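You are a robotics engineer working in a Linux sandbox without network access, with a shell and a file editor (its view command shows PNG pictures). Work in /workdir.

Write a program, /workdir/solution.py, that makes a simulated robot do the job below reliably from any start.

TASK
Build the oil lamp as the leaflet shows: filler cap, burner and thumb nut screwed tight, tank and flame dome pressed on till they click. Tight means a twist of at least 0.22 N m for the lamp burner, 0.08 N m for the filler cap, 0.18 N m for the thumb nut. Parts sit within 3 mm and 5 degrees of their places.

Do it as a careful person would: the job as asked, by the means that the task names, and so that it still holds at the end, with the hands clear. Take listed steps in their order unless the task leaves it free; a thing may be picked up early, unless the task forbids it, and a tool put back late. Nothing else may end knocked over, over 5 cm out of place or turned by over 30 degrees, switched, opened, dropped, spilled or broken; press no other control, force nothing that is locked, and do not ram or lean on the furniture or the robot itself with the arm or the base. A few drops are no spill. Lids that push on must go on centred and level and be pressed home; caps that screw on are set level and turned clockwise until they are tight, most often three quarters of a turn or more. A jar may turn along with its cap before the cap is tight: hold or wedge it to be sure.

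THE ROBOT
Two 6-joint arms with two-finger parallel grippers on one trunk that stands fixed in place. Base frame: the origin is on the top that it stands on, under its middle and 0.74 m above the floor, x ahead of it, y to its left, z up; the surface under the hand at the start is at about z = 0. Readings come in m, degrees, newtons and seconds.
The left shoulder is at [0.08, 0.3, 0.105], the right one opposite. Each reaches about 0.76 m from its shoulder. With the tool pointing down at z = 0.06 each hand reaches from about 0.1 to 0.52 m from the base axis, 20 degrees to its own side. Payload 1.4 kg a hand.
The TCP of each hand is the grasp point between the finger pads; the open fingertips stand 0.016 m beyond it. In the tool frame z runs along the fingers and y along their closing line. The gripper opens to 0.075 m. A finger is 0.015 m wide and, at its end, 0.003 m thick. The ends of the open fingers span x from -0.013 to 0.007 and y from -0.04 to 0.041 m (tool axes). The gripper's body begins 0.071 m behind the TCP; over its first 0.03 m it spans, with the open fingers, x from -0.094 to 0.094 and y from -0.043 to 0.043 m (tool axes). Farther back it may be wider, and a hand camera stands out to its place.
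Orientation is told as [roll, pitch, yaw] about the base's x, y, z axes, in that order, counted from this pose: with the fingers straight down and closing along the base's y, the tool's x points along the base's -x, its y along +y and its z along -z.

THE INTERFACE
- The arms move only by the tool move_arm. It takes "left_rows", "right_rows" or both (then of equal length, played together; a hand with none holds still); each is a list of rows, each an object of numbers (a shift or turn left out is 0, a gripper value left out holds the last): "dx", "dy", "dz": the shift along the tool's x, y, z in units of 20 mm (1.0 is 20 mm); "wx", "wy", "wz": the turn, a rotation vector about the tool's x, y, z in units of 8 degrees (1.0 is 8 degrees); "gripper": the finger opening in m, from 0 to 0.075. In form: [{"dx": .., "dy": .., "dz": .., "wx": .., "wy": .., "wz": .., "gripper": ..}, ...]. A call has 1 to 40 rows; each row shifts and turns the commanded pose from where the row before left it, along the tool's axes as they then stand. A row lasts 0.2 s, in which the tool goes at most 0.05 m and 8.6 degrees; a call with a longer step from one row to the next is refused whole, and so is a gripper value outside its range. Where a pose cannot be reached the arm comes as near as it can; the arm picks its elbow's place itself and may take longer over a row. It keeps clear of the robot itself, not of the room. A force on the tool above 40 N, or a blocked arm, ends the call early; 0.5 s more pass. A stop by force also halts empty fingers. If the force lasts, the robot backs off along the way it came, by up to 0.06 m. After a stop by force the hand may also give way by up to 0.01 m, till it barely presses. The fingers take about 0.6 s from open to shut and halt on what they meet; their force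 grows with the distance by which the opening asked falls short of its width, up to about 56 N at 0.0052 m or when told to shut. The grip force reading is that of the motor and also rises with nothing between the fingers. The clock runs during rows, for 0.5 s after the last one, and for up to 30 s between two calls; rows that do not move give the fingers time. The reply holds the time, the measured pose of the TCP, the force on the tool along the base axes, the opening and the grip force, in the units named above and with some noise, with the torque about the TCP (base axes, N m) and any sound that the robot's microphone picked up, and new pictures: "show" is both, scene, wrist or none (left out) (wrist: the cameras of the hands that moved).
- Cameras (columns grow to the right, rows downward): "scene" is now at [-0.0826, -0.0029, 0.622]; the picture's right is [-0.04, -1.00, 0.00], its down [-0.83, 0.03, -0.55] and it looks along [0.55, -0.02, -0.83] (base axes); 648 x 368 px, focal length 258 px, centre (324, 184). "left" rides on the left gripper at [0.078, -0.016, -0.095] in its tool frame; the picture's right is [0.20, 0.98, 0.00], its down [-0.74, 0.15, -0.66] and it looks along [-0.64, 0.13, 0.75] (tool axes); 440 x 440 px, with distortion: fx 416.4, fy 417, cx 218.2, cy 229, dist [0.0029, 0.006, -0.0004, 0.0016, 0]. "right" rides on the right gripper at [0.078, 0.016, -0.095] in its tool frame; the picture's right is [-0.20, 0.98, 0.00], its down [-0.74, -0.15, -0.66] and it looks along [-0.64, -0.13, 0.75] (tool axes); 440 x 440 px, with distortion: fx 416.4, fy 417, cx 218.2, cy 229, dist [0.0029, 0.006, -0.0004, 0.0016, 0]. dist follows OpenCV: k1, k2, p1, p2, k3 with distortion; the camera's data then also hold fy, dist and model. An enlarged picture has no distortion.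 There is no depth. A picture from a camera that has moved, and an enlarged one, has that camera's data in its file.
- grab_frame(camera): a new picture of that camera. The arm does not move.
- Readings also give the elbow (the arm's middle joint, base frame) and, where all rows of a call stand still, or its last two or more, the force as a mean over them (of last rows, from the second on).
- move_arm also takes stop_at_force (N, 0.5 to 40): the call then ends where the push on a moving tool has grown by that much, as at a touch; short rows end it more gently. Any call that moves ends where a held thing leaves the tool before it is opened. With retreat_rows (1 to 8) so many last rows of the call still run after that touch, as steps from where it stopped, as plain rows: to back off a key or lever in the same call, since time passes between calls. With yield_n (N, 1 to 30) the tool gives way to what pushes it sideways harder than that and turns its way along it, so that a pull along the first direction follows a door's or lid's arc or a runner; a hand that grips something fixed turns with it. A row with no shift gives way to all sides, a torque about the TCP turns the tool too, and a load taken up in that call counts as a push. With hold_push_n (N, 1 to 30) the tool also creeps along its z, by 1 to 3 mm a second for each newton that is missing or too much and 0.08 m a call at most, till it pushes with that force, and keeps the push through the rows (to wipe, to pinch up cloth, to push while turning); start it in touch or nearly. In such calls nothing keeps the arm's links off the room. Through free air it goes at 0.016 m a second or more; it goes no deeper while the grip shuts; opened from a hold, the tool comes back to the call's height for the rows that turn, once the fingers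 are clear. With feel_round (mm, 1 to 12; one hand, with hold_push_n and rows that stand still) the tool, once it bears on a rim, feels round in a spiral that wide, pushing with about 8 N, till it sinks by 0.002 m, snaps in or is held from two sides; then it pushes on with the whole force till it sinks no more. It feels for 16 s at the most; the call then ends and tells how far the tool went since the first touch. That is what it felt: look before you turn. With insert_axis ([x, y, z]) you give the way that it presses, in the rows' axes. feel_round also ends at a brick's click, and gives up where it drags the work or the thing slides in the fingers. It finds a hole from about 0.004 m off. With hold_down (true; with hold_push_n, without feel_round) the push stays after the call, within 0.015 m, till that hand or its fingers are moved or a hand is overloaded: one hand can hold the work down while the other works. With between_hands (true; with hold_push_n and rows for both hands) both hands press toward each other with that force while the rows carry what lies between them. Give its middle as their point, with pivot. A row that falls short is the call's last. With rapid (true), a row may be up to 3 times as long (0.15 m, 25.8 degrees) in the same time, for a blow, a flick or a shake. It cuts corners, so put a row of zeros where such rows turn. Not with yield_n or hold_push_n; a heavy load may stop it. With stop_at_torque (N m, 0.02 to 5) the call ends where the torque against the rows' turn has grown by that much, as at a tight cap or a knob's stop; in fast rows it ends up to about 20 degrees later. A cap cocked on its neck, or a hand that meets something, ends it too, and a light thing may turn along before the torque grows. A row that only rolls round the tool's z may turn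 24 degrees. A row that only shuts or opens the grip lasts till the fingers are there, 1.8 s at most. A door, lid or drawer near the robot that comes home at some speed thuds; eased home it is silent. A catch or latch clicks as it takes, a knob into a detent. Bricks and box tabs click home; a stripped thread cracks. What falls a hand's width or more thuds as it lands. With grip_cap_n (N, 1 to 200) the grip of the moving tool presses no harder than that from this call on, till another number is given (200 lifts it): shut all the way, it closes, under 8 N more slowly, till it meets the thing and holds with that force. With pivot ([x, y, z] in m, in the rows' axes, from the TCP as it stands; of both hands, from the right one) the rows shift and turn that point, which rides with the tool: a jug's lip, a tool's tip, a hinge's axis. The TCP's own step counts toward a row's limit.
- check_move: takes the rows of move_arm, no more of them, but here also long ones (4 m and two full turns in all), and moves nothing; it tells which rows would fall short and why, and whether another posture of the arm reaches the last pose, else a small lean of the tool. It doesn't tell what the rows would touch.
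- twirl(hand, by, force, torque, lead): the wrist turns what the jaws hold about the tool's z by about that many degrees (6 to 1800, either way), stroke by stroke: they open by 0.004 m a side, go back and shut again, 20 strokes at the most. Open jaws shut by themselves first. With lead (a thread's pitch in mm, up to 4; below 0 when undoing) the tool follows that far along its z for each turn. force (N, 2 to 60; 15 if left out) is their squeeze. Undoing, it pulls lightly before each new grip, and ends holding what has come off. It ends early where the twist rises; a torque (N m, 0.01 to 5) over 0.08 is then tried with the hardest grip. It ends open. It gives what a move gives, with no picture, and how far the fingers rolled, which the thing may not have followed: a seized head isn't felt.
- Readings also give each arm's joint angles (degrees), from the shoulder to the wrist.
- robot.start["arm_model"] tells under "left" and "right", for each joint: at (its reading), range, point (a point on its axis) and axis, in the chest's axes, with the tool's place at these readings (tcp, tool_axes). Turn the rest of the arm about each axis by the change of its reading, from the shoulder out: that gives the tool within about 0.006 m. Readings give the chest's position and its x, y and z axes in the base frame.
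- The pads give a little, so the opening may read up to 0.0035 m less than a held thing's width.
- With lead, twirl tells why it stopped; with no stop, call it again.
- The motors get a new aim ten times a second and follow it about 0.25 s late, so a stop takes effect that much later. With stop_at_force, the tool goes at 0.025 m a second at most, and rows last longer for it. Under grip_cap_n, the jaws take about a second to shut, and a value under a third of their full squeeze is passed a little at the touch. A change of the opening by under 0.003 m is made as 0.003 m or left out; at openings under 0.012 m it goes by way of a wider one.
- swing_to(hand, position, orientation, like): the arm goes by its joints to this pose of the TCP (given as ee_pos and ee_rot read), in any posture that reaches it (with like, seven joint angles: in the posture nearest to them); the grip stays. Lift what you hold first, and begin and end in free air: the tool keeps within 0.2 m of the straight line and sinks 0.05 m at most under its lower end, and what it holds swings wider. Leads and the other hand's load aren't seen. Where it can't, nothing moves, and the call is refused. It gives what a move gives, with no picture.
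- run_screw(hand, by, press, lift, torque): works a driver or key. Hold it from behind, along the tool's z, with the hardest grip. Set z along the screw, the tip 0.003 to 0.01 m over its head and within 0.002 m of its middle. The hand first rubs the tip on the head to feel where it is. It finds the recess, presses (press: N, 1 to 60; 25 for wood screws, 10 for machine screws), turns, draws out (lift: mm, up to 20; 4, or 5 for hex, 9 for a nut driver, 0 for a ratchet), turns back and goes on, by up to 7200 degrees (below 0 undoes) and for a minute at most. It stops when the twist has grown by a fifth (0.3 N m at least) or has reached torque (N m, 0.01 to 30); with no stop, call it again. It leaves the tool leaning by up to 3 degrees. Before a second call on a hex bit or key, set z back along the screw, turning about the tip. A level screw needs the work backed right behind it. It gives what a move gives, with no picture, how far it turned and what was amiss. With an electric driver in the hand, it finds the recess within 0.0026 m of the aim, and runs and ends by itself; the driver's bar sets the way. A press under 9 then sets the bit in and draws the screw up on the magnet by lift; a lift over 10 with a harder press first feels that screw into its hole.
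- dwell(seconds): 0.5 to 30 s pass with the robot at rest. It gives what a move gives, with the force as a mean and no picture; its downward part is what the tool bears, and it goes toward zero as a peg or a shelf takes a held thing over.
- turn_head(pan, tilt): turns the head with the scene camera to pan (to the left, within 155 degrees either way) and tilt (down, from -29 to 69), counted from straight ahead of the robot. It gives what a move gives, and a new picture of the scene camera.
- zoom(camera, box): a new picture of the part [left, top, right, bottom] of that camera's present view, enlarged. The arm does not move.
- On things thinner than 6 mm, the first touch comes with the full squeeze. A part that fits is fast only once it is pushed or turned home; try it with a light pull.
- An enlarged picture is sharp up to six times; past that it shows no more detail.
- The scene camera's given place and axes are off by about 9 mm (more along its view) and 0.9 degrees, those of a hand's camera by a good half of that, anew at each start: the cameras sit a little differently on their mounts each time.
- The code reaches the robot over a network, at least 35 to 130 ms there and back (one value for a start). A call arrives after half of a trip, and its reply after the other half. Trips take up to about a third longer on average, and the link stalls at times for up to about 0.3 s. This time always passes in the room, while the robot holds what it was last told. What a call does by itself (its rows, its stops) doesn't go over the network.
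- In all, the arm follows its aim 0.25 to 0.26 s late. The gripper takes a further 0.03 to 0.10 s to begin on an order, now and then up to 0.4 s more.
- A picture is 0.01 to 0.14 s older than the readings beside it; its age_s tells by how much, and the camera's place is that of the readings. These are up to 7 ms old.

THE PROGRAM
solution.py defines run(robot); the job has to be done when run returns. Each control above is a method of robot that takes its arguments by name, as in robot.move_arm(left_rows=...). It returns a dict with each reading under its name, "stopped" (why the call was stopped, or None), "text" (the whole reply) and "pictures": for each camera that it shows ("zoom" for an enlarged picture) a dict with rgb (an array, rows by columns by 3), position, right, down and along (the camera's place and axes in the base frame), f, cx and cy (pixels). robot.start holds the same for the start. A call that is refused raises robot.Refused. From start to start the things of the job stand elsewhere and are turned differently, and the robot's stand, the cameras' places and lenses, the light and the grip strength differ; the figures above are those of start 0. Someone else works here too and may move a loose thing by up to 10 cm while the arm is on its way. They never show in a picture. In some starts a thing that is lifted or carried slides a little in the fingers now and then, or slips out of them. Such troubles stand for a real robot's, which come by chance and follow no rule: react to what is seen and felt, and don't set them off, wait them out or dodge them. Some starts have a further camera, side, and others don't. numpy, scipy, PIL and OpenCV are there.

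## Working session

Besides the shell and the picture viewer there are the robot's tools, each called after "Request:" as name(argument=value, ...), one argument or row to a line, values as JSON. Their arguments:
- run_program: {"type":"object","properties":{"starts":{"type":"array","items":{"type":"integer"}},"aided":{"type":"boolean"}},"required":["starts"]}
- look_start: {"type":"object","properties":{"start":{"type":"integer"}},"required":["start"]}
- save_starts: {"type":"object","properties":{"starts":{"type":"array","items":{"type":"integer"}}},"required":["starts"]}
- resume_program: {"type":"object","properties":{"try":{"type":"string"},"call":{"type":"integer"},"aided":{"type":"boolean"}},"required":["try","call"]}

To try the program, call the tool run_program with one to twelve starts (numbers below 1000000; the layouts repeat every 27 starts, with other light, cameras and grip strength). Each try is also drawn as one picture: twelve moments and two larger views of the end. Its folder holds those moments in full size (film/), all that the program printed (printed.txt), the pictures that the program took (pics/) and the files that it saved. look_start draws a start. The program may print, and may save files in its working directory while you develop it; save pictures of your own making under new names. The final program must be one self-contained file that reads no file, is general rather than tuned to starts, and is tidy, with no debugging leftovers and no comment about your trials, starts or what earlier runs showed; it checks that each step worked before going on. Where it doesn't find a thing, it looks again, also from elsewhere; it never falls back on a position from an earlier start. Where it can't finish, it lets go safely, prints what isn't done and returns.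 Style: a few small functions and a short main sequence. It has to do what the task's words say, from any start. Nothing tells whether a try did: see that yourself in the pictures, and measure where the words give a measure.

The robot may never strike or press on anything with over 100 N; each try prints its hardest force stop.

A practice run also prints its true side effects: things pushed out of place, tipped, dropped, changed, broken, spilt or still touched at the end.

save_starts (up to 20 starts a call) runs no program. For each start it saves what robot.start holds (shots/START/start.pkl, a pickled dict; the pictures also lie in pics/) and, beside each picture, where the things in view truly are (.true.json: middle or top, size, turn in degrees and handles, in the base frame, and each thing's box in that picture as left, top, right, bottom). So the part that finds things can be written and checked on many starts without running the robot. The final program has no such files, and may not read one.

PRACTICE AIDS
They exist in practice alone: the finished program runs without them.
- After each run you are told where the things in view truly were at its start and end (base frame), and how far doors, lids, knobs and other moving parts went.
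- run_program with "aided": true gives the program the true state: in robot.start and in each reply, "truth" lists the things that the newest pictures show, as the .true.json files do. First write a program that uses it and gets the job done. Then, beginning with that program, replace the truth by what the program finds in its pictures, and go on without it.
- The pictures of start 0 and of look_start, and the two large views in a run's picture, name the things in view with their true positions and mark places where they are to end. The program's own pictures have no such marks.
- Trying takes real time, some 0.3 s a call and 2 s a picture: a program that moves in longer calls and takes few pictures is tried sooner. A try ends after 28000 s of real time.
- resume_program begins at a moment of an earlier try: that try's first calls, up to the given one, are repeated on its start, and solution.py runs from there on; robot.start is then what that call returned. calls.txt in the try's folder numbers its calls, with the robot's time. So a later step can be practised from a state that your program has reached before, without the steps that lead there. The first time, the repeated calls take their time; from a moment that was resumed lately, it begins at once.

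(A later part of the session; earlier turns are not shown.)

```bash
cd /workdir; ls; ls dev runs shots
```

```text
dev
pics
runs
shots
solution.py
start0
dev:
__pycache__
cal.pkl
cal1.py
cal2.py
cal3.pkl
cal3.py
cal4.py
cal5.pkl
cal5.py
cal_a.pkl
k0.py
kin.py
lib0.py
ref.png
self1.py
tile.py

runs:
001_start0
003_start0
004_start0
004_start4
004_start7
005_start0
005_start13
006_start0
007_start0
008_start0
009_start0
009_start9
010_start0
010_start4
010_start6
010_start7

shots:
0
1
10
11
12
13
2
3
4
6
7
8
9
```

```bash
cd /workdir; cat dev/kin.py; cat dev/lib0.py; cat dev/tile.py
```

```text
import numpy as np
from scipy.spatial.transform import Rotation as Ro
np.set_printoptions(precision=4, suppress=True, linewidth=170)
DOWN=np.diag([-1.,1.,-1.])
LO=np.array([-148,-88,2,-88,2,-118.]);HI=np.array([173,118,175,88,178,118.])
SG={'left':-1,'right':1}
def rx(a):
    c,s=np.cos(np.radians(a)),np.sin(np.radians(a));return np.array([[1,0,0],[0,c,-s],[0,s,c]])
def ry(a):
    c,s=np.cos(np.radians(a)),np.sin(np.radians(a));return np.array([[c,0,s],[0,1,0],[-s,0,c]])
def rz(a):
    c,s=np.cos(np.radians(a)),np.sin(np.radians(a));return np.array([[c,-s,0],[s,c,0],[0,0,1]])
def pose(R,p):
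    T=np.eye(4);T[:3,:3]=R;T[:3,3]=p;return T
def inv(T):
    return pose(T[:3,:3].T,-T[:3,:3].T@T[:3,3])
def rpy2R(r): return rz(r[2])@ry(r[1])@rx(r[0])@DOWN
def R2rpy(R): return Ro.from_matrix(R@DOWN).as_euler('xyz',degrees=True)
def fk(h,q,links=False):
    s=SG[h]
    B=rz(s*q[0]);sh=np.array([0.06,-0.3*s,0.105])+B@[0.02,0,0]
    el=sh+B@ry(q[1])@[0,0,0.264]
    wr=el+B@ry(q[1]+q[2]-90)@[0.245,0,0.06]
    P=B@ry(q[1]+q[2]+q[3]-180)
    w=wr+P@[0,0,-0.074]
    R=P@rx(-s*(q[4]-90))@rz(-s*q[5])@DOWN
    T=pose(R,w+R@[0.044,0,0.1663])
    return (T,sh,el,wr,w) if links else T
def ik(h,T):
    s=SG[h];R=T[:3,:3];w=T[:3,3]-R@[0.044,0,0.1663]-[0.06,-0.3*s,0.105]
    az=np.degrees(np.arctan2(w[1],w[0]))
    M=rz(-az)@R@DOWN
    b=np.degrees(np.arcsin(np.clip(-M[1,2],-1,1)));a=np.degrees(np.arctan2(M[0,2],M[2,2]));c=np.degrees(np.arctan2(M[1,0],M[1,1]))
    v=rz(-az)@w-[0.02,0,0]-ry(a)@[0,0,-0.074]
    L1=0.264;L2=np.hypot(0.245,0.06);d=np.hypot(v[0],v[2])
    cb=(d*d-L1*L1-L2*L2)/(2*L1*L2)
    if abs(cb)>1: return None
    bend=np.arccos(cb)
    q2=np.degrees(np.arctan2(v[0],v[2])-np.arctan2(L2*np.sin(bend),L1+L2*np.cos(bend)))
    q3=np.degrees(bend+np.arctan2(0.06,0.245))
    return np.array([s*az,q2,q3,a+180-q2-q3,90-s*b,-s*c])
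def margin(q): return -99 if q is None else float(np.minimum(q-LO,HI-q).min())
def qof(r,h): return np.delete(np.array(r[h+'_joint angles']),2)
CAM={}
for h,s in SG.items():
    Rm=np.array([[-0.2029*s,0.9792,0],[-0.7385,-0.153*s,-0.6567],[-0.643,-0.1332*s,0.7542]]).T
    U,_,V=np.linalg.svd(Rm);CAM[h]=pose(U@V,[0.078,0.016*s,-0.095])
def campose(p): 
    U,_,V=np.linalg.svd(np.array([p['right'],p['down'],p['along']]).T);return pose(U@V,p['position'])
def toolR(az,tilt,spin):
    """fingers tilted from straight down towards azimuth az, then spun about own axis"""
    return rz(az)@ry(-tilt)@rz(spin)@DOWN
def look_pose(h,target,az,el,dist):
    """camera stands at azimuth az / elevation el seen from target; best roll"""
    d=-np.array([np.cos(np.radians(el))*np.cos(np.radians(az)),np.cos(np.radians(el))*np.sin(np.radians(az)),np.sin(np.radians(el))])
    best=None
    for roll in range(0,360,10):
        x=np.cross(d,[0,0,1.]) if abs(d[2])<0.999 else np.array([1.,0,0]);x/=np.linalg.norm(x)
        C=pose(np.array([x,np.cross(d,x),d]).T@rz(roll),np.array(target)-dist*d)
        T=C@inv(CAM[h]);m=margin(ik(h,T))
        if best is None or m>best[0]: best=(m,T,roll)
    return best
if __name__=='__main__':
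    import pickle
    st=pickle.load(open('../shots/10/start.pkl','rb'))
    for h in SG:
        q=qof(st,h);T=fk(h,q);print(q,T[:3,3],st[h+'_ee_pos'],R2rpy(T[:3,:3]),st[h+'_ee_rot'],ik(h,T))
    rng=np.random.default_rng(0)
    for i in range(5):
        q=rng.uniform([-90,0,40,-60,20,-100],[90,60,120,60,160,100]);print(q-ik('left',fk('left',q)))
    # min tilt needed at height z, distance r from base axis
    for z in [0.01,0.06,0.1,0.15,0.18,0.21,0.25,0.3]:
        out=[]
        for r in np.arange(0.1,0.75,0.05):
            ok=[t for t in range(-40,121,2) if margin(ik('right',pose(toolR(0,t,0),[0.06+r,-0.3,z])))>3]
            out.append('%4d..%-4d'%(ok[0],ok[-1]) if ok else '    --    ')
        print('%.2f'%z,''.join(out))
    print('    ',''.join('   %.2f   '%r for r in np.arange(0.1,0.75,0.05)))
from kin import *
import pickle
from PIL import Image
LOG=[]
def keep(r,tag,**kw):
    d={k:v for k,v in r.items() if k not in('text','arm_model')}
    d['tag']=tag;d.update(kw);LOG.append(d)
    for k,p in r.get('pictures',{}).items():
        Image.fromarray(np.asarray(p['rgb']).astype(np.uint8)).save(f'{tag}_{k}.png')
def dump(): pickle.dump(LOG,open('log.pkl','wb'))
def meas(r,h): return pose(rpy2R(r[h+'_ee_rot']),r[h+'_ee_pos'])
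def row(A,B,g=None):
    D=inv(A)@B;w=Ro.from_matrix(D[:3,:3]).as_rotvec(degrees=True)/8;d=D[:3,3]/0.02
    r=dict(zip(['dx','dy','dz','wx','wy','wz'],map(float,[*d,*w])))
    if g is not None: r['gripper']=g
    return r
def line(A,B,step=0.03,turn=6):
    w=Ro.from_matrix(A[:3,:3].T@B[:3,:3]).as_rotvec()
    n=int(max(1,np.ceil(np.linalg.norm(B[:3,3]-A[:3,3])/step),np.ceil(np.degrees(np.linalg.norm(w))/turn)))
    return [pose(A[:3,:3]@Ro.from_rotvec(w*i/n).as_matrix(),A[:3,3]+(B[:3,3]-A[:3,3])*i/n) for i in range(1,n+1)]
class Arm:
    def __init__(s,robot,h):
        s.robot=robot;s.h=h;s.r=robot.start;s.cmd=meas(s.r,h)
    def play(s,poses,g=None,**kw):
        for i in range(0,len(poses),40):
            rows=[]
            for T in poses[i:i+40]: rows.append(row(s.cmd,T,g));s.cmd=T
            s.r=s.robot.move_arm(**{s.h+'_rows':rows},**kw)
            if s.r['stopped'] or 'out of reach' in s.r['text']:
                print('STOP',s.r['stopped']);s.cmd=meas(s.r,s.h);break
        return s.r
    def lin(s,T,g=None,step=0.03,**kw): return s.play(line(s.cmd,T,step),g,**kw)
    def jnt(s,T,g=None,**kw):
        a=ik(s.h,s.cmd);b=ik(s.h,T)
        n=2
        while True:
            P=[fk(s.h,a+(b-a)*i/n) for i in range(n+1)]
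            if all(len(line(x,y,0.04,8))==1 for x,y in zip(P,P[1:])): break
            n+=1
        return s.play(P[1:],g,**kw)
    def err(s):
        M=meas(s.r,s.h);return (M[:3,3]-s.cmd[:3,3])*1000,Ro.from_matrix(M[:3,:3]@s.cmd[:3,:3].T).as_rotvec(degrees=True)
def truth(r): return {t['name']:t for t in r['truth']}
def seg(a,b,r,n): return [[*(np.array(a)+(np.array(b)-np.array(a))*t),r] for t in np.linspace(0,1,n)]
def spheres(h,q):
    T,sh,el,wr,w=fk(h,q,True)
    S=[]
    for y in(-.04,.04): S+=seg([0,y,.008],[-.03,y,-.07],.015,5)
    S+=[[x,y,-.09,.03] for x in(-.07,-.02) for y in(-.025,.025)]+seg([-.044,0,-.1],[-.044,0,-.17],.04,3)+seg([-.02,0,-.14],[.078,.016*SG[h],-.095],.02,5)
    S=np.array(S);S[:,:3]=S[:,:3]@T[:3,:3].T+T[:3,3]
    return np.vstack([S,seg(w,wr,.06,2),seg(wr,el,.05,5)])
def clearance(h,q,tr,skip=()):
    S=spheres(h,q);c=(S[:,2]-S[:,3]).min()
    obs=[]
    if not selfok(h,q): return -1
    for n,t in tr.items():
        if n in skip: continue
        p=np.array(t['centre']);top=t['foot_top_z'][1]
        if n=='lamp stand':
            obs.append((p,.115,.025));obs.append((p+rz(t['yaw'])@[0,.06,0],.025,.215))
        elif n=='leaflet':
            L=(S[:,:3]-p*[1,1,0])@rz(t['yaw']+90)
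            d=np.maximum.reduce([(-0.095+0.52*L[:,2]-L[:,0])*0.88,abs(L[:,1])-.21,L[:,2]-.27])-S[:,3];c=min(c,d.min())
        else: obs.append((p,np.hypot(*t['size'][:2])/2 if n in('oil tank','tin reflector') else t['size'][0]/2,top))
        if n=='lamp wick': obs.append((p+rz(t['yaw'])@[-.08,0,0],.02,.11))
    obs.append((np.array([-.03,0,0]),.08,.7))
    for p,r,top in obs:
        a=np.linalg.norm(S[:,:2]-p[:2],axis=1)-r;b=S[:,2]-top
        d=np.where((a>0)&(b>0),np.hypot(a,b),np.maximum(a,b))-S[:,3];c=min(c,d.min())
    return c
def pathok(h,a,b,tr,m=.012): return all(clearance(h,a+(b-a)*t,tr)>m for t in np.linspace(0.05,1,20))
def goto(A,T,tr,m=.012,**kw):
    a=ik(A.h,A.cmd);b=ik(A.h,T)
    if pathok(A.h,a,b,tr,m): return A.jnt(T,**kw)
    rng=np.random.default_rng(0)
    for i in range(300):
        v=(a+b)/2+rng.normal(size=6)*[15,20,20,20,15,20]*(1+i/100)
        if margin(v)>2 and pathok(A.h,a,v,tr,m) and pathok(A.h,v,b,tr,m) and ik(A.h,fk(A.h,v)) is not None and np.allclose(ik(A.h,fk(A.h,v)),v,atol=.1):
            A.jnt(fk(A.h,v));return A.jnt(T,**kw)
    return None
OFF0={'left':np.array([-.45,.78,-.2,1.87,.55,1.89]),'right':np.array([-.58,.02,-.3,1.41,.23,-2.43])}
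MNT0={'left':[0.18,-0.27,-0.14,-2.13,-7.77,6.05],'right':[0.42,-0.08,-0.01,-1.33,-3.31,2.5]}
def se3(v):
    v=np.array(v,float);return pose(Ro.from_rotvec(v[:3],degrees=True).as_matrix(),v[3:]*1e-3)
def closeup(robot,arms,tr,tag,target,azs,el,dist,size,cal=False,m=.01):
    for az in azs:
      for A in arms:
        h=A.h;d=-np.array([np.cos(np.radians(el))*np.cos(np.radians(az)),np.cos(np.radians(el))*np.sin(np.radians(az)),np.sin(np.radians(el))])
        x=np.cross(d,[0,0,1.]);x/=np.linalg.norm(x);c=[]
        for roll in range(0,360,10):
          for up in (0,10):
            T=pose(np.array([x,np.cross(d,x),d]).T@rz(roll)@rx(-up),np.array(target)-dist*d)@inv(CAM[h]);q=ik(h,T)
            if margin(q)>3 and clearance(h,q,tr)>m+.003: c.append((min(margin(q),25)-up*0,-abs(roll-180),T))
        c.sort(key=lambda a:(-a[0],-a[1]))
        for _,_,T in c[:3]:
            r=goto(A,T,tr,m=m)
            if r is None: continue
            q=ik(h,meas(r,h));C=fk(h,q+OFF0[h])@CAM[h]@se3(MNT0[h]) if cal else fk(h,q)@CAM[h]
            X=(np.array(target)-C[:3,3])@C[:3,:3];uv=X[:2]/X[2]*416+[218,229];w=min(219,size/X[2]*416/2);uv=np.clip(uv,w,440-w)
            keep(robot.zoom(camera=h,box=[int(v) for v in(*(uv-w),*(uv+w))]),tag,hand=h,q=q,C=C);print(tag,h,az);return
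    print('none',tag)
def rise(L,R):
    for A,y in((L,0.3),(R,-0.3)):
        T=A.cmd.copy();T[2,3]+=.02;A.lin(T)
        A.jnt(pose(toolR(0,15,0),[0.36,y,0.19]))
        A.jnt(pose(toolR(30*np.sign(y),50,0),[0.33,y*1.5,0.28]))

def sd(p,a,b):
    t=np.clip((p-a)@(b-a)/((b-a)@(b-a)),0,1);return np.linalg.norm(p-a-t[:,None]*(b-a),axis=1)
def selfok(h,q):
    T,sh,el,wr,w=fk(h,q,True);P=np.array([[.078,.016*SG[h],-.095],(0,.04,.016),(0,-.04,.016),(-.094,.043,-.08),(-.094,-.043,-.08),(0,.043,-.08),(0,-.043,-.08)])@T[:3,:3].T+T[:3,3]
    b=np.array([.06,-.3*SG[h],0]);return sd(P,sh,el).min()>.075 and sd(P,b,b+[0,0,.1]).min()>.093
def extra(r,h='right'):
    return ' | '.join(l for l in r['text'].split('\n') if not any(k in l for k in('left_' if h=='right' else 'right_','chest','head pan','elbow','truth','joints allow','joint angles'))).replace(h+'_','')
def true2cmd(h,T): return fk(h,ik(h,T)-OFF0[h])
def settle(A,T,n=3):
    for i in range(n):
        A.lin(fk(A.h,ik(A.h,A.cmd)+ik(A.h,T)-ik(A.h,meas(A.r,A.h))))
import sys,glob
from PIL import Image,ImageDraw
def tile(files,cols=3,out='/tmp/o.png',scale=1.0,rot=0):
    ims=[Image.open(f).convert('RGB').rotate(rot) for f in files]
    if scale!=1: ims=[m.resize((int(m.width*scale),int(m.height*scale)),Image.LANCZOS) for m in ims]
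    w=max(m.width for m in ims);h=max(m.height for m in ims)
    W=Image.new('RGB',(w*min(cols,len(ims)),h*((len(ims)+cols-1)//cols)))
    for i,m in enumerate(ims):
        ImageDraw.Draw(m).text((2,2),files[i].split('/')[-1][:-4],fill=(255,255,0));W.paste(m,((i%cols)*w,(i//cols)*h))
    W.save(out)
if __name__=='__main__':
    a=sys.argv[1:];kw={}
    while a[0][0]=='-':
        k=a.pop(0);v=a.pop(0)
        kw[{'-c':'cols','-o':'out','-s':'scale','-r':'rot'}[k]]=v if k=='-o' else float(v) if k=='-s' else int(v)
    tile(a,**kw)
```

```bash
cd /workdir; ls runs/005_start0 runs/008_start0 runs/003_start0 runs/005_start13 shots/0 shots/0/pics start0/pics| tr '\n' ' '; echo; cat dev/cal5.py; sed -n 1,60p dev/cal3.py
```

```text
runs/003_start0: calls.txt film film.png g1_scene.png g1z_zoom.png g2z_zoom.png g3z_zoom.png leaf0_zoom.png leaf1_zoom.png leaf2_zoom.png leaf3_zoom.png leaf4_zoom.png leaf5_zoom.png leaf6_zoom.png leaf7_zoom.png log.pkl pics printed.txt solution.py up_scene.png  runs/005_start0: burner22_zoom.png burner45_zoom.png burner80_zoom.png calls.txt cap22_zoom.png cap45_zoom.png cap80_zoom.png collar45_zoom.png collar80_zoom.png dome22_zoom.png dome45_zoom.png dome80_zoom.png film film.png glass22_zoom.png glass45_zoom.png glass80_zoom.png grip1_zoom.png grip2_zoom.png log.pkl nut22_zoom.png nut45_zoom.png nut80_zoom.png pics post0_zoom.png post1_zoom.png printed.txt refl22_zoom.png refl45_zoom.png refl80_zoom.png refl_270_zoom.png refl_90_zoom.png solution.py stand0_zoom.png stand1_zoom.png stand2_zoom.png stand3_zoom.png start_left.png start_right.png start_scene.png tank0_zoom.png tank1_zoom.png tank2_zoom.png tank3_zoom.png washer45_zoom.png washer80_zoom.png wick22_zoom.png wick45_zoom.png wick80_zoom.png  runs/005_start13: calls.txt film film.png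 log.pkl pics printed.txt refl25_135_zoom.png refl25_180_zoom.png refl25_225_zoom.png refl25_270_zoom.png refl25_90_zoom.png refl50_0_zoom.png refl50_120_zoom.png refl50_180_zoom.png refl50_240_zoom.png refl50_300_zoom.png refl50_60_zoom.png refl85_180_zoom.png solution.py start_left.png start_right.png start_scene.png  runs/008_start0: calls.txt collar45_zoom.png collar80_zoom.png film film.png glass15_zoom.png glass30_zoom.png glass45_zoom.png glass80_zoom.png grip0_zoom.png grip1_zoom.png grip2_zoom.png lift0_scene.png lift10_scene.png lift20_scene.png lift30_scene.png lift5_scene.png log.pkl nut30_zoom.png nut45_zoom.png nut80_zoom.png out.txt pics post0_zoom.png post1_zoom.png post2_zoom.png pre_scene.png printed.txt shut_scene.png slide2_scene.png slide_scene.png solution.py stand0_zoom.png stand1_zoom.png stand2_zoom.png stand3_zoom.png start_left.png start_right.png start_scene.png turn_scene.png  shots/0: pics start.pkl  shots/0/pics: 000_left.json 000_left.png 000_left.true.json 000_right.json 000_right.png 000_right.true.json 000_scene.json 000_scene.png 000_scene.true.json  start0/pics: 000_left.json 000_left.png 000_right.json 000_right.png 000_scene.json 000_scene.png 
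from cal3 import *
for run,res in D.items():
    for h in SG:
        R=[r for r in res if r['hand']==h and len(r['x'])>60]
        for r in R:
            r['qp']=ik(h,r['read']);r['g']=grav(h,r['qp']);r['e']=ik(h,r['cmd'])-r['qp']
            r['Xs']=r['X'][::max(1,len(r['X'])//40)];r['xs']=r['x'][::max(1,len(r['X'])//40)]
        n=len(R)
        def f(v):
            W=se3(v[:6]);M=CAM[h]@se3(v[6:12]);dq=v[12:].reshape(n,6);o=[v[:6]/[.3,.3,.5,2,2,2],v[6:12]/[.5,.5,.5,4,4,4]]
            for r,d in zip(R,dq):
                T=inv(fk(h,r['qp']+d)@M)@W;X=r['Xs']@T[:3,:3].T+T[:3,3];o.append(((X[:,:2]/X[:,2:]-r['xs'])*416/.4).ravel())
            A=np.array([np.c_[np.ones(n),[r['g'][j] for r in R]] for j in range(6)])
            for j in range(6):
                if j in(0,5): A[j][:,1]=0
                c=np.linalg.lstsq(A[j],dq[:,j],rcond=1e-6)[0];o.append((dq[:,j]-A[j]@c)/[.1,.08,.08,.15,.2,.2][j])
            return np.concatenate(o)
        s=least_squares(f,np.zeros(12+6*n),max_nfev=8);v=s.x;dq=v[12:].reshape(n,6)
        print(run,h,n,'W',v[:6].round(1),'mount',v[6:12].round(2),'rms',np.sqrt(np.mean(s.fun**2)).round(2))
        out=[]
        for j in range(6):
            A=np.c_[np.ones(n),[r['g'][j]*(0<j<5) for r in R],[np.clip(r['e'][j]/[.1,.1,.1,.3,.3,.3][j],-1,1) for r in R]]
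            c=np.linalg.lstsq(A,dq[:,j],rcond=1e-6)[0];out.append('%5.2f g%5.2f d%5.2f r%.2f'%(dq[:,j].mean(),c[1],c[2],(dq[:,j]-A@c).std()))
        print('   ',' |'.join(out))
        print('    e',np.mean([r['e'] for r in R],0).round(2),np.std([r['e'] for r in R],0).round(2))
        for r,d in zip(R,dq): r['dq']=d;r['mount']=v[6:12]
pickle.dump(D,open('cal5.pkl','wb'))
from kin import *
import pickle,cv2,sys
from scipy.optimize import least_squares
D=pickle.load(open('cal.pkl','rb'))
def axes(h,q):
    s=SG[h];T,sh,el,wr,w=fk(h,q,True);B=rz(s*q[0]);P=B@ry(q[1]+q[2]+q[3]-180)
    return T,np.array([[.06,-.3*s,0],sh,el,wr,w,w]),np.array([[0,0,s],B[:,1],B[:,1],B[:,1],-s*P[:,0],s*T[:3,2]])
def grav(h,q):
    T,P,A=axes(h,q);z=T[:3,2]
    M=[(1,1.24,(P[1]+P[2])/2),(2,.85,(P[2]+P[3])/2),(3,.46,P[3]*.4+P[4]*.6),(4,.35,P[4]+.003*z),(5,.37,P[4]+.07*z),(5,.14,P[4]+.12*z+.015*T[:3,0])]
    return np.array([sum(A[j]@np.cross(p-P[j],[0,0,-9.81*m]) for k,m,p in M if k>=j) for j in range(6)])
def se3(v): return pose(Ro.from_rotvec(v[:3],degrees=True).as_matrix(),v[3:]*1e-3)
if __name__=='__main__':
  for run,res in D.items():
    for h in SG:
        R=[r for r in res if r['hand']==h and len(r['x'])>60]
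        for r in R:
            r['qp']=ik(h,r['read']);r['g']=grav(h,r['qp']);r['e']=ik(h,r['cmd'])-r['qp']
            r['Xs']=r['X'][::max(1,len(r['X'])//40)];r['xs']=r['x'][::max(1,len(r['X'])//40)]
        n=len(R)
        def f(v):
            W=se3(v[:6]);M=CAM[h]@se3(v[6:12]);dq=v[12:].reshape(n,6);o=[v[:6]/[.3,.3,.5,2,2,2],v[6:12]/[.5,.5,.5,4,4,4]]
            for r,d in zip(R,dq):
                T=inv(fk(h,r['qp']+d)@M)@W;X=r['Xs']@T[:3,:3].T+T[:3,3];o.append(((X[:,:2]/X[:,2:]-r['xs'])*416/.4).ravel())
            A=np.array([np.c_[np.ones(n),[r['g'][j] for r in R]] for j in range(6)])
            for j in range(6):
                c=np.linalg.lstsq(A[j],dq[:,j],rcond=1e-6)[0];o.append((dq[:,j]-A[j]@c)/[.3,.2,.2,.3,.5,.5][j])
            return np.concatenate(o)
        s=least_squares(f,np.zeros(12+6*n),max_nfev=8);v=s.x;dq=v[12:].reshape(n,6)
        print(run,h,n,'W',v[:6].round(2),'mount',v[6:12].round(2),'rms',np.sqrt(np.mean(s.fun**2)).round(2))
        for j in range(6):
            A=np.c_[np.ones(n),[r['g'][j] for r in R],[np.clip(r['e'][j]/[.1,.1,.1,.3,.3,.3][j],-1,1) for r in R]]
            c=np.linalg.lstsq(A,dq[:,j],rcond=1e-6)[0];print('   j',j,'mean %.2f sd %.2f'%(dq[:,j].mean(),dq[:,j].std()),'fit',c.round(2),'res %.2f'%(dq[:,j]-A@c).std(),'| e mean %.2f sd %.2f'%(np.mean([r['e'][j] for r in R]),np.std([r['e'][j] for r in R])))
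        for r,d in zip(R,dq): r['dq']=d
  pickle.dump(D,open('cal3.pkl','wb'))
```

View /workdir/start0/pics/000_scene.png

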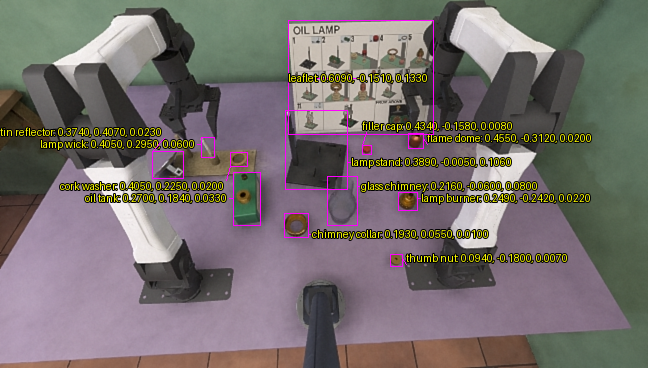

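```bash
cd /workdir/runs; python3 ../dev/tile.py -c 4 -r 180 -o /tmp/a.png 005_start0/{cap22,cap45,burner22,burner45,dome22,dome45,tank0,tank1,tank2,tank3,washer45,washer80}_zoom.png; python3 ../dev/tile.py -c 4 -r 180 -o /tmp/b.png 008_start0/{nut30,nut45,nut80,collar45,collar80,glass15,glass30,glass45,stand0,stand1,stand2,stand3}_zoom.png
```

```text
(no output)
```

View /tmp/a.png

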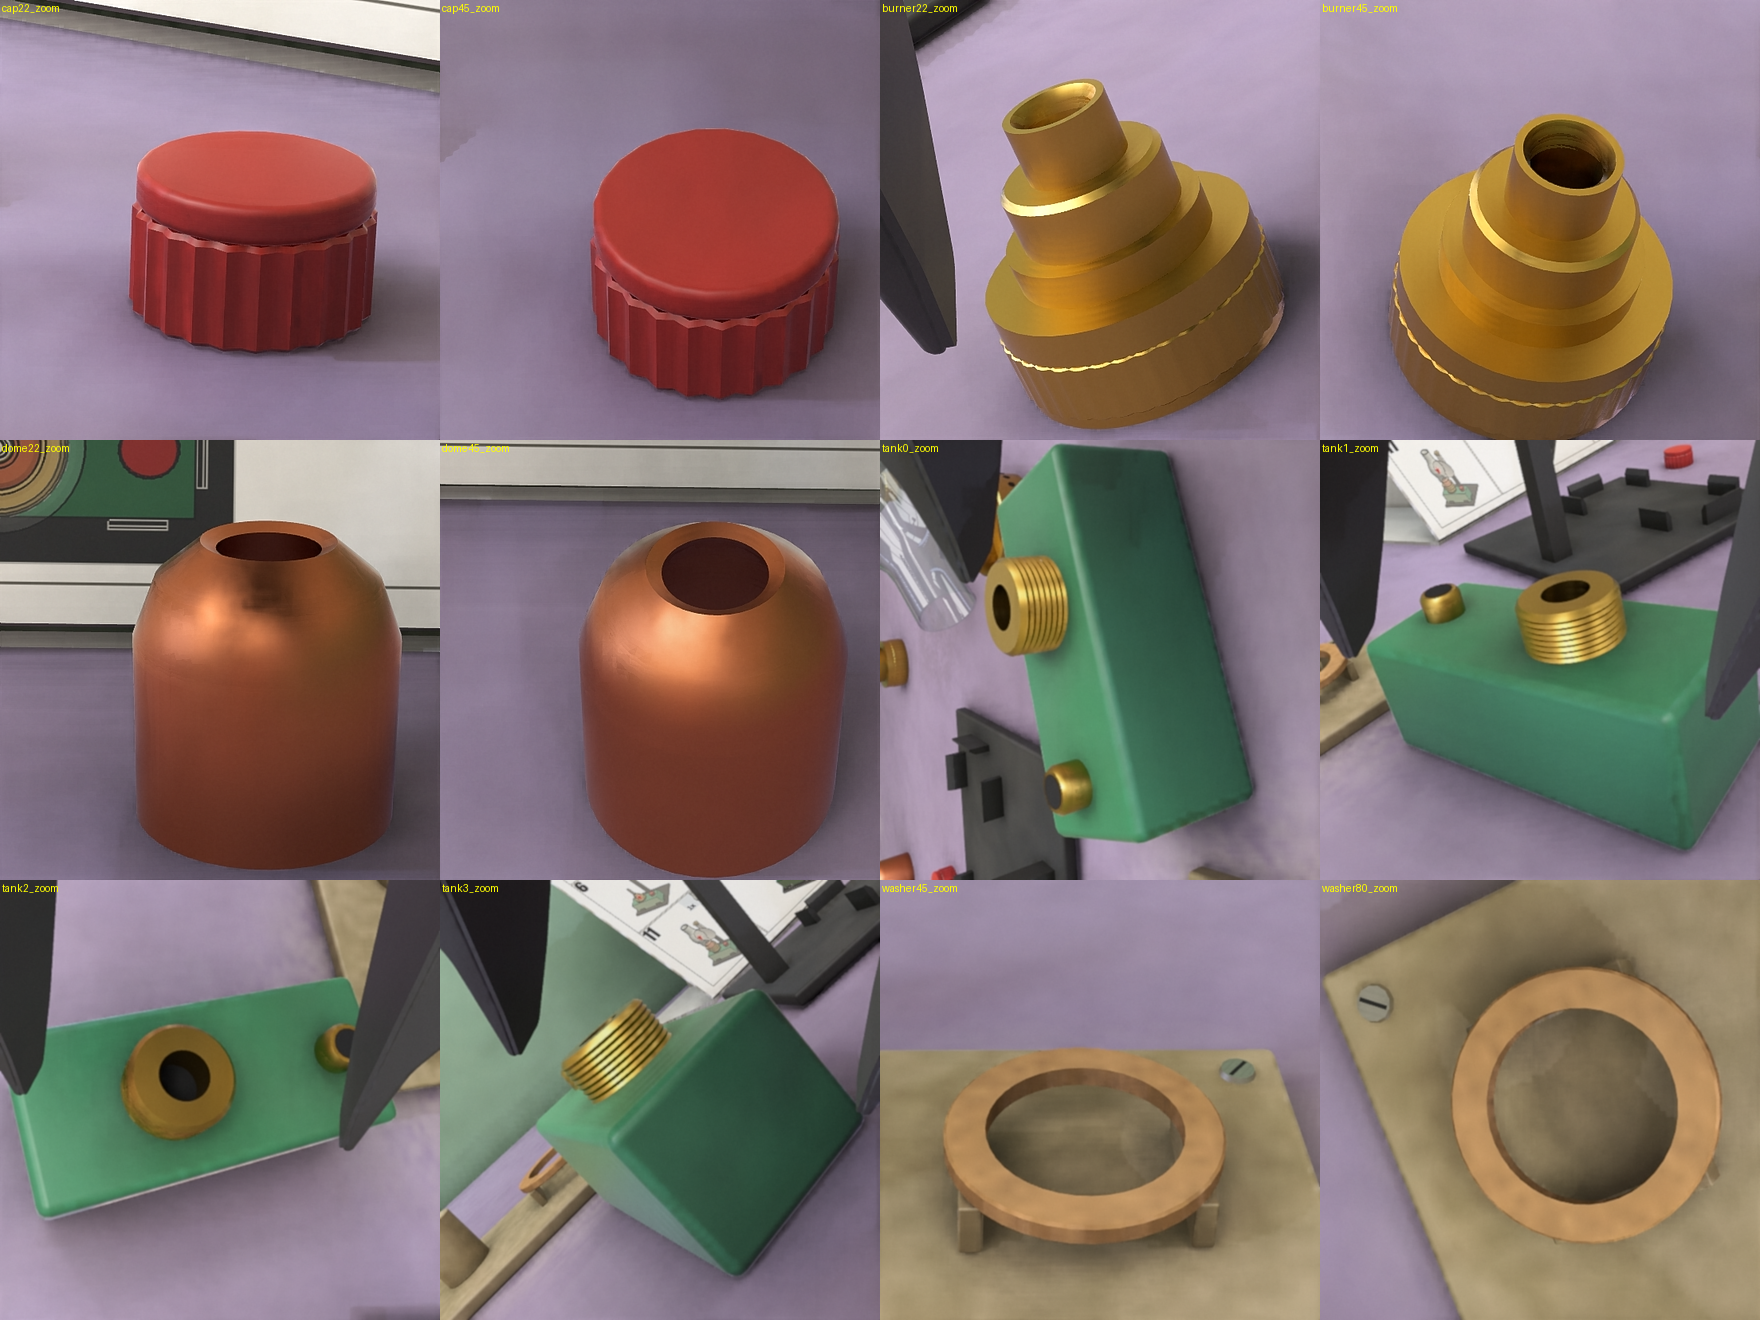

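View /tmp/b.png

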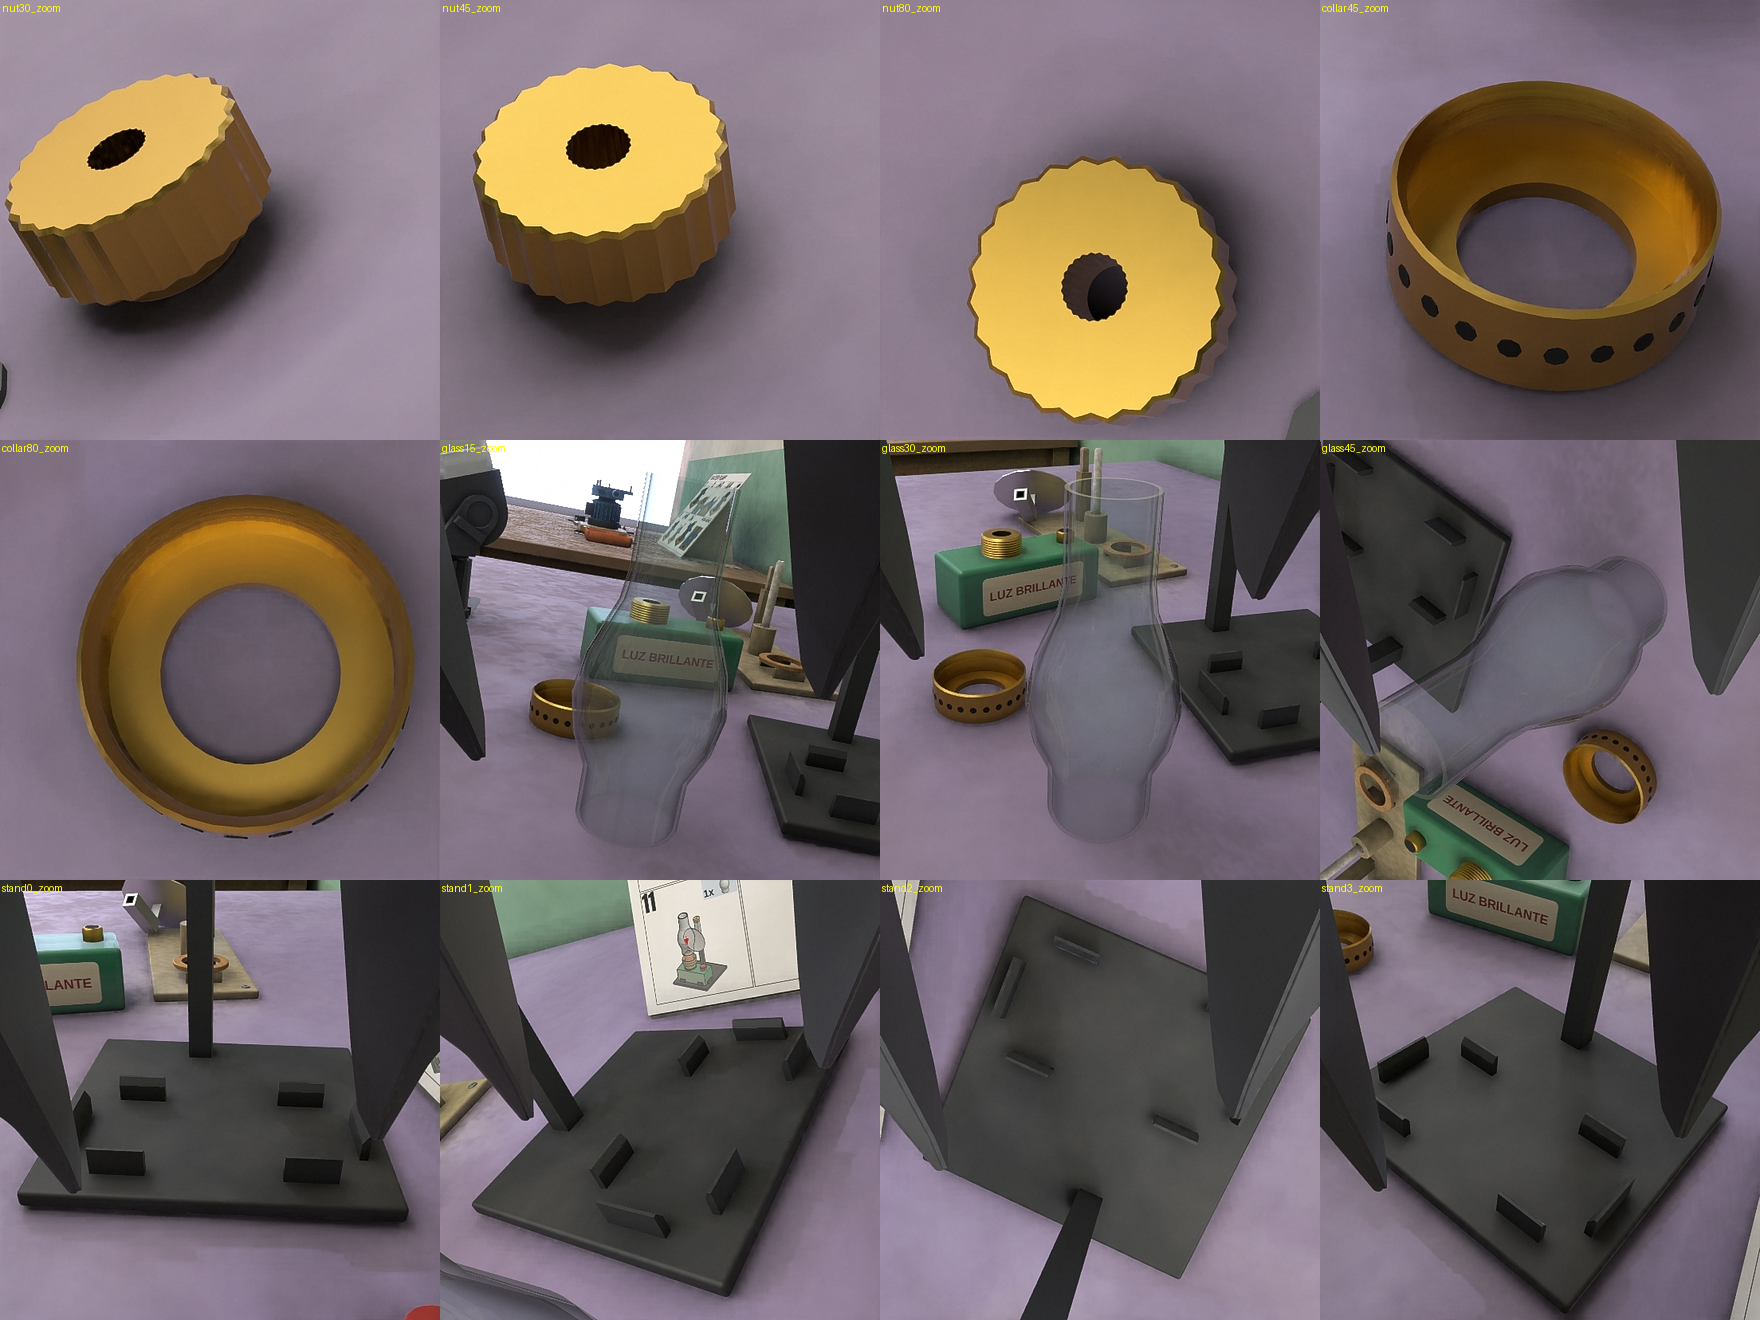

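```bash
cd /workdir/runs; python3 ../dev/tile.py -c 4 -r 180 -o /tmp/a.png 008_start0/{post0,post1,post2}_zoom.png 005_start0/{wick22,wick45,refl22,refl45,refl80}_zoom.png 005_start13/{refl25_90,refl25_135,refl50_120,refl85_180}_zoom.png; python3 ../dev/tile.py -c 3 -r 0 -o /tmp/b.png 003_start0/leaf{0,1,2,3,4,5,6,7}_zoom.png
```

```text
(no output)
```

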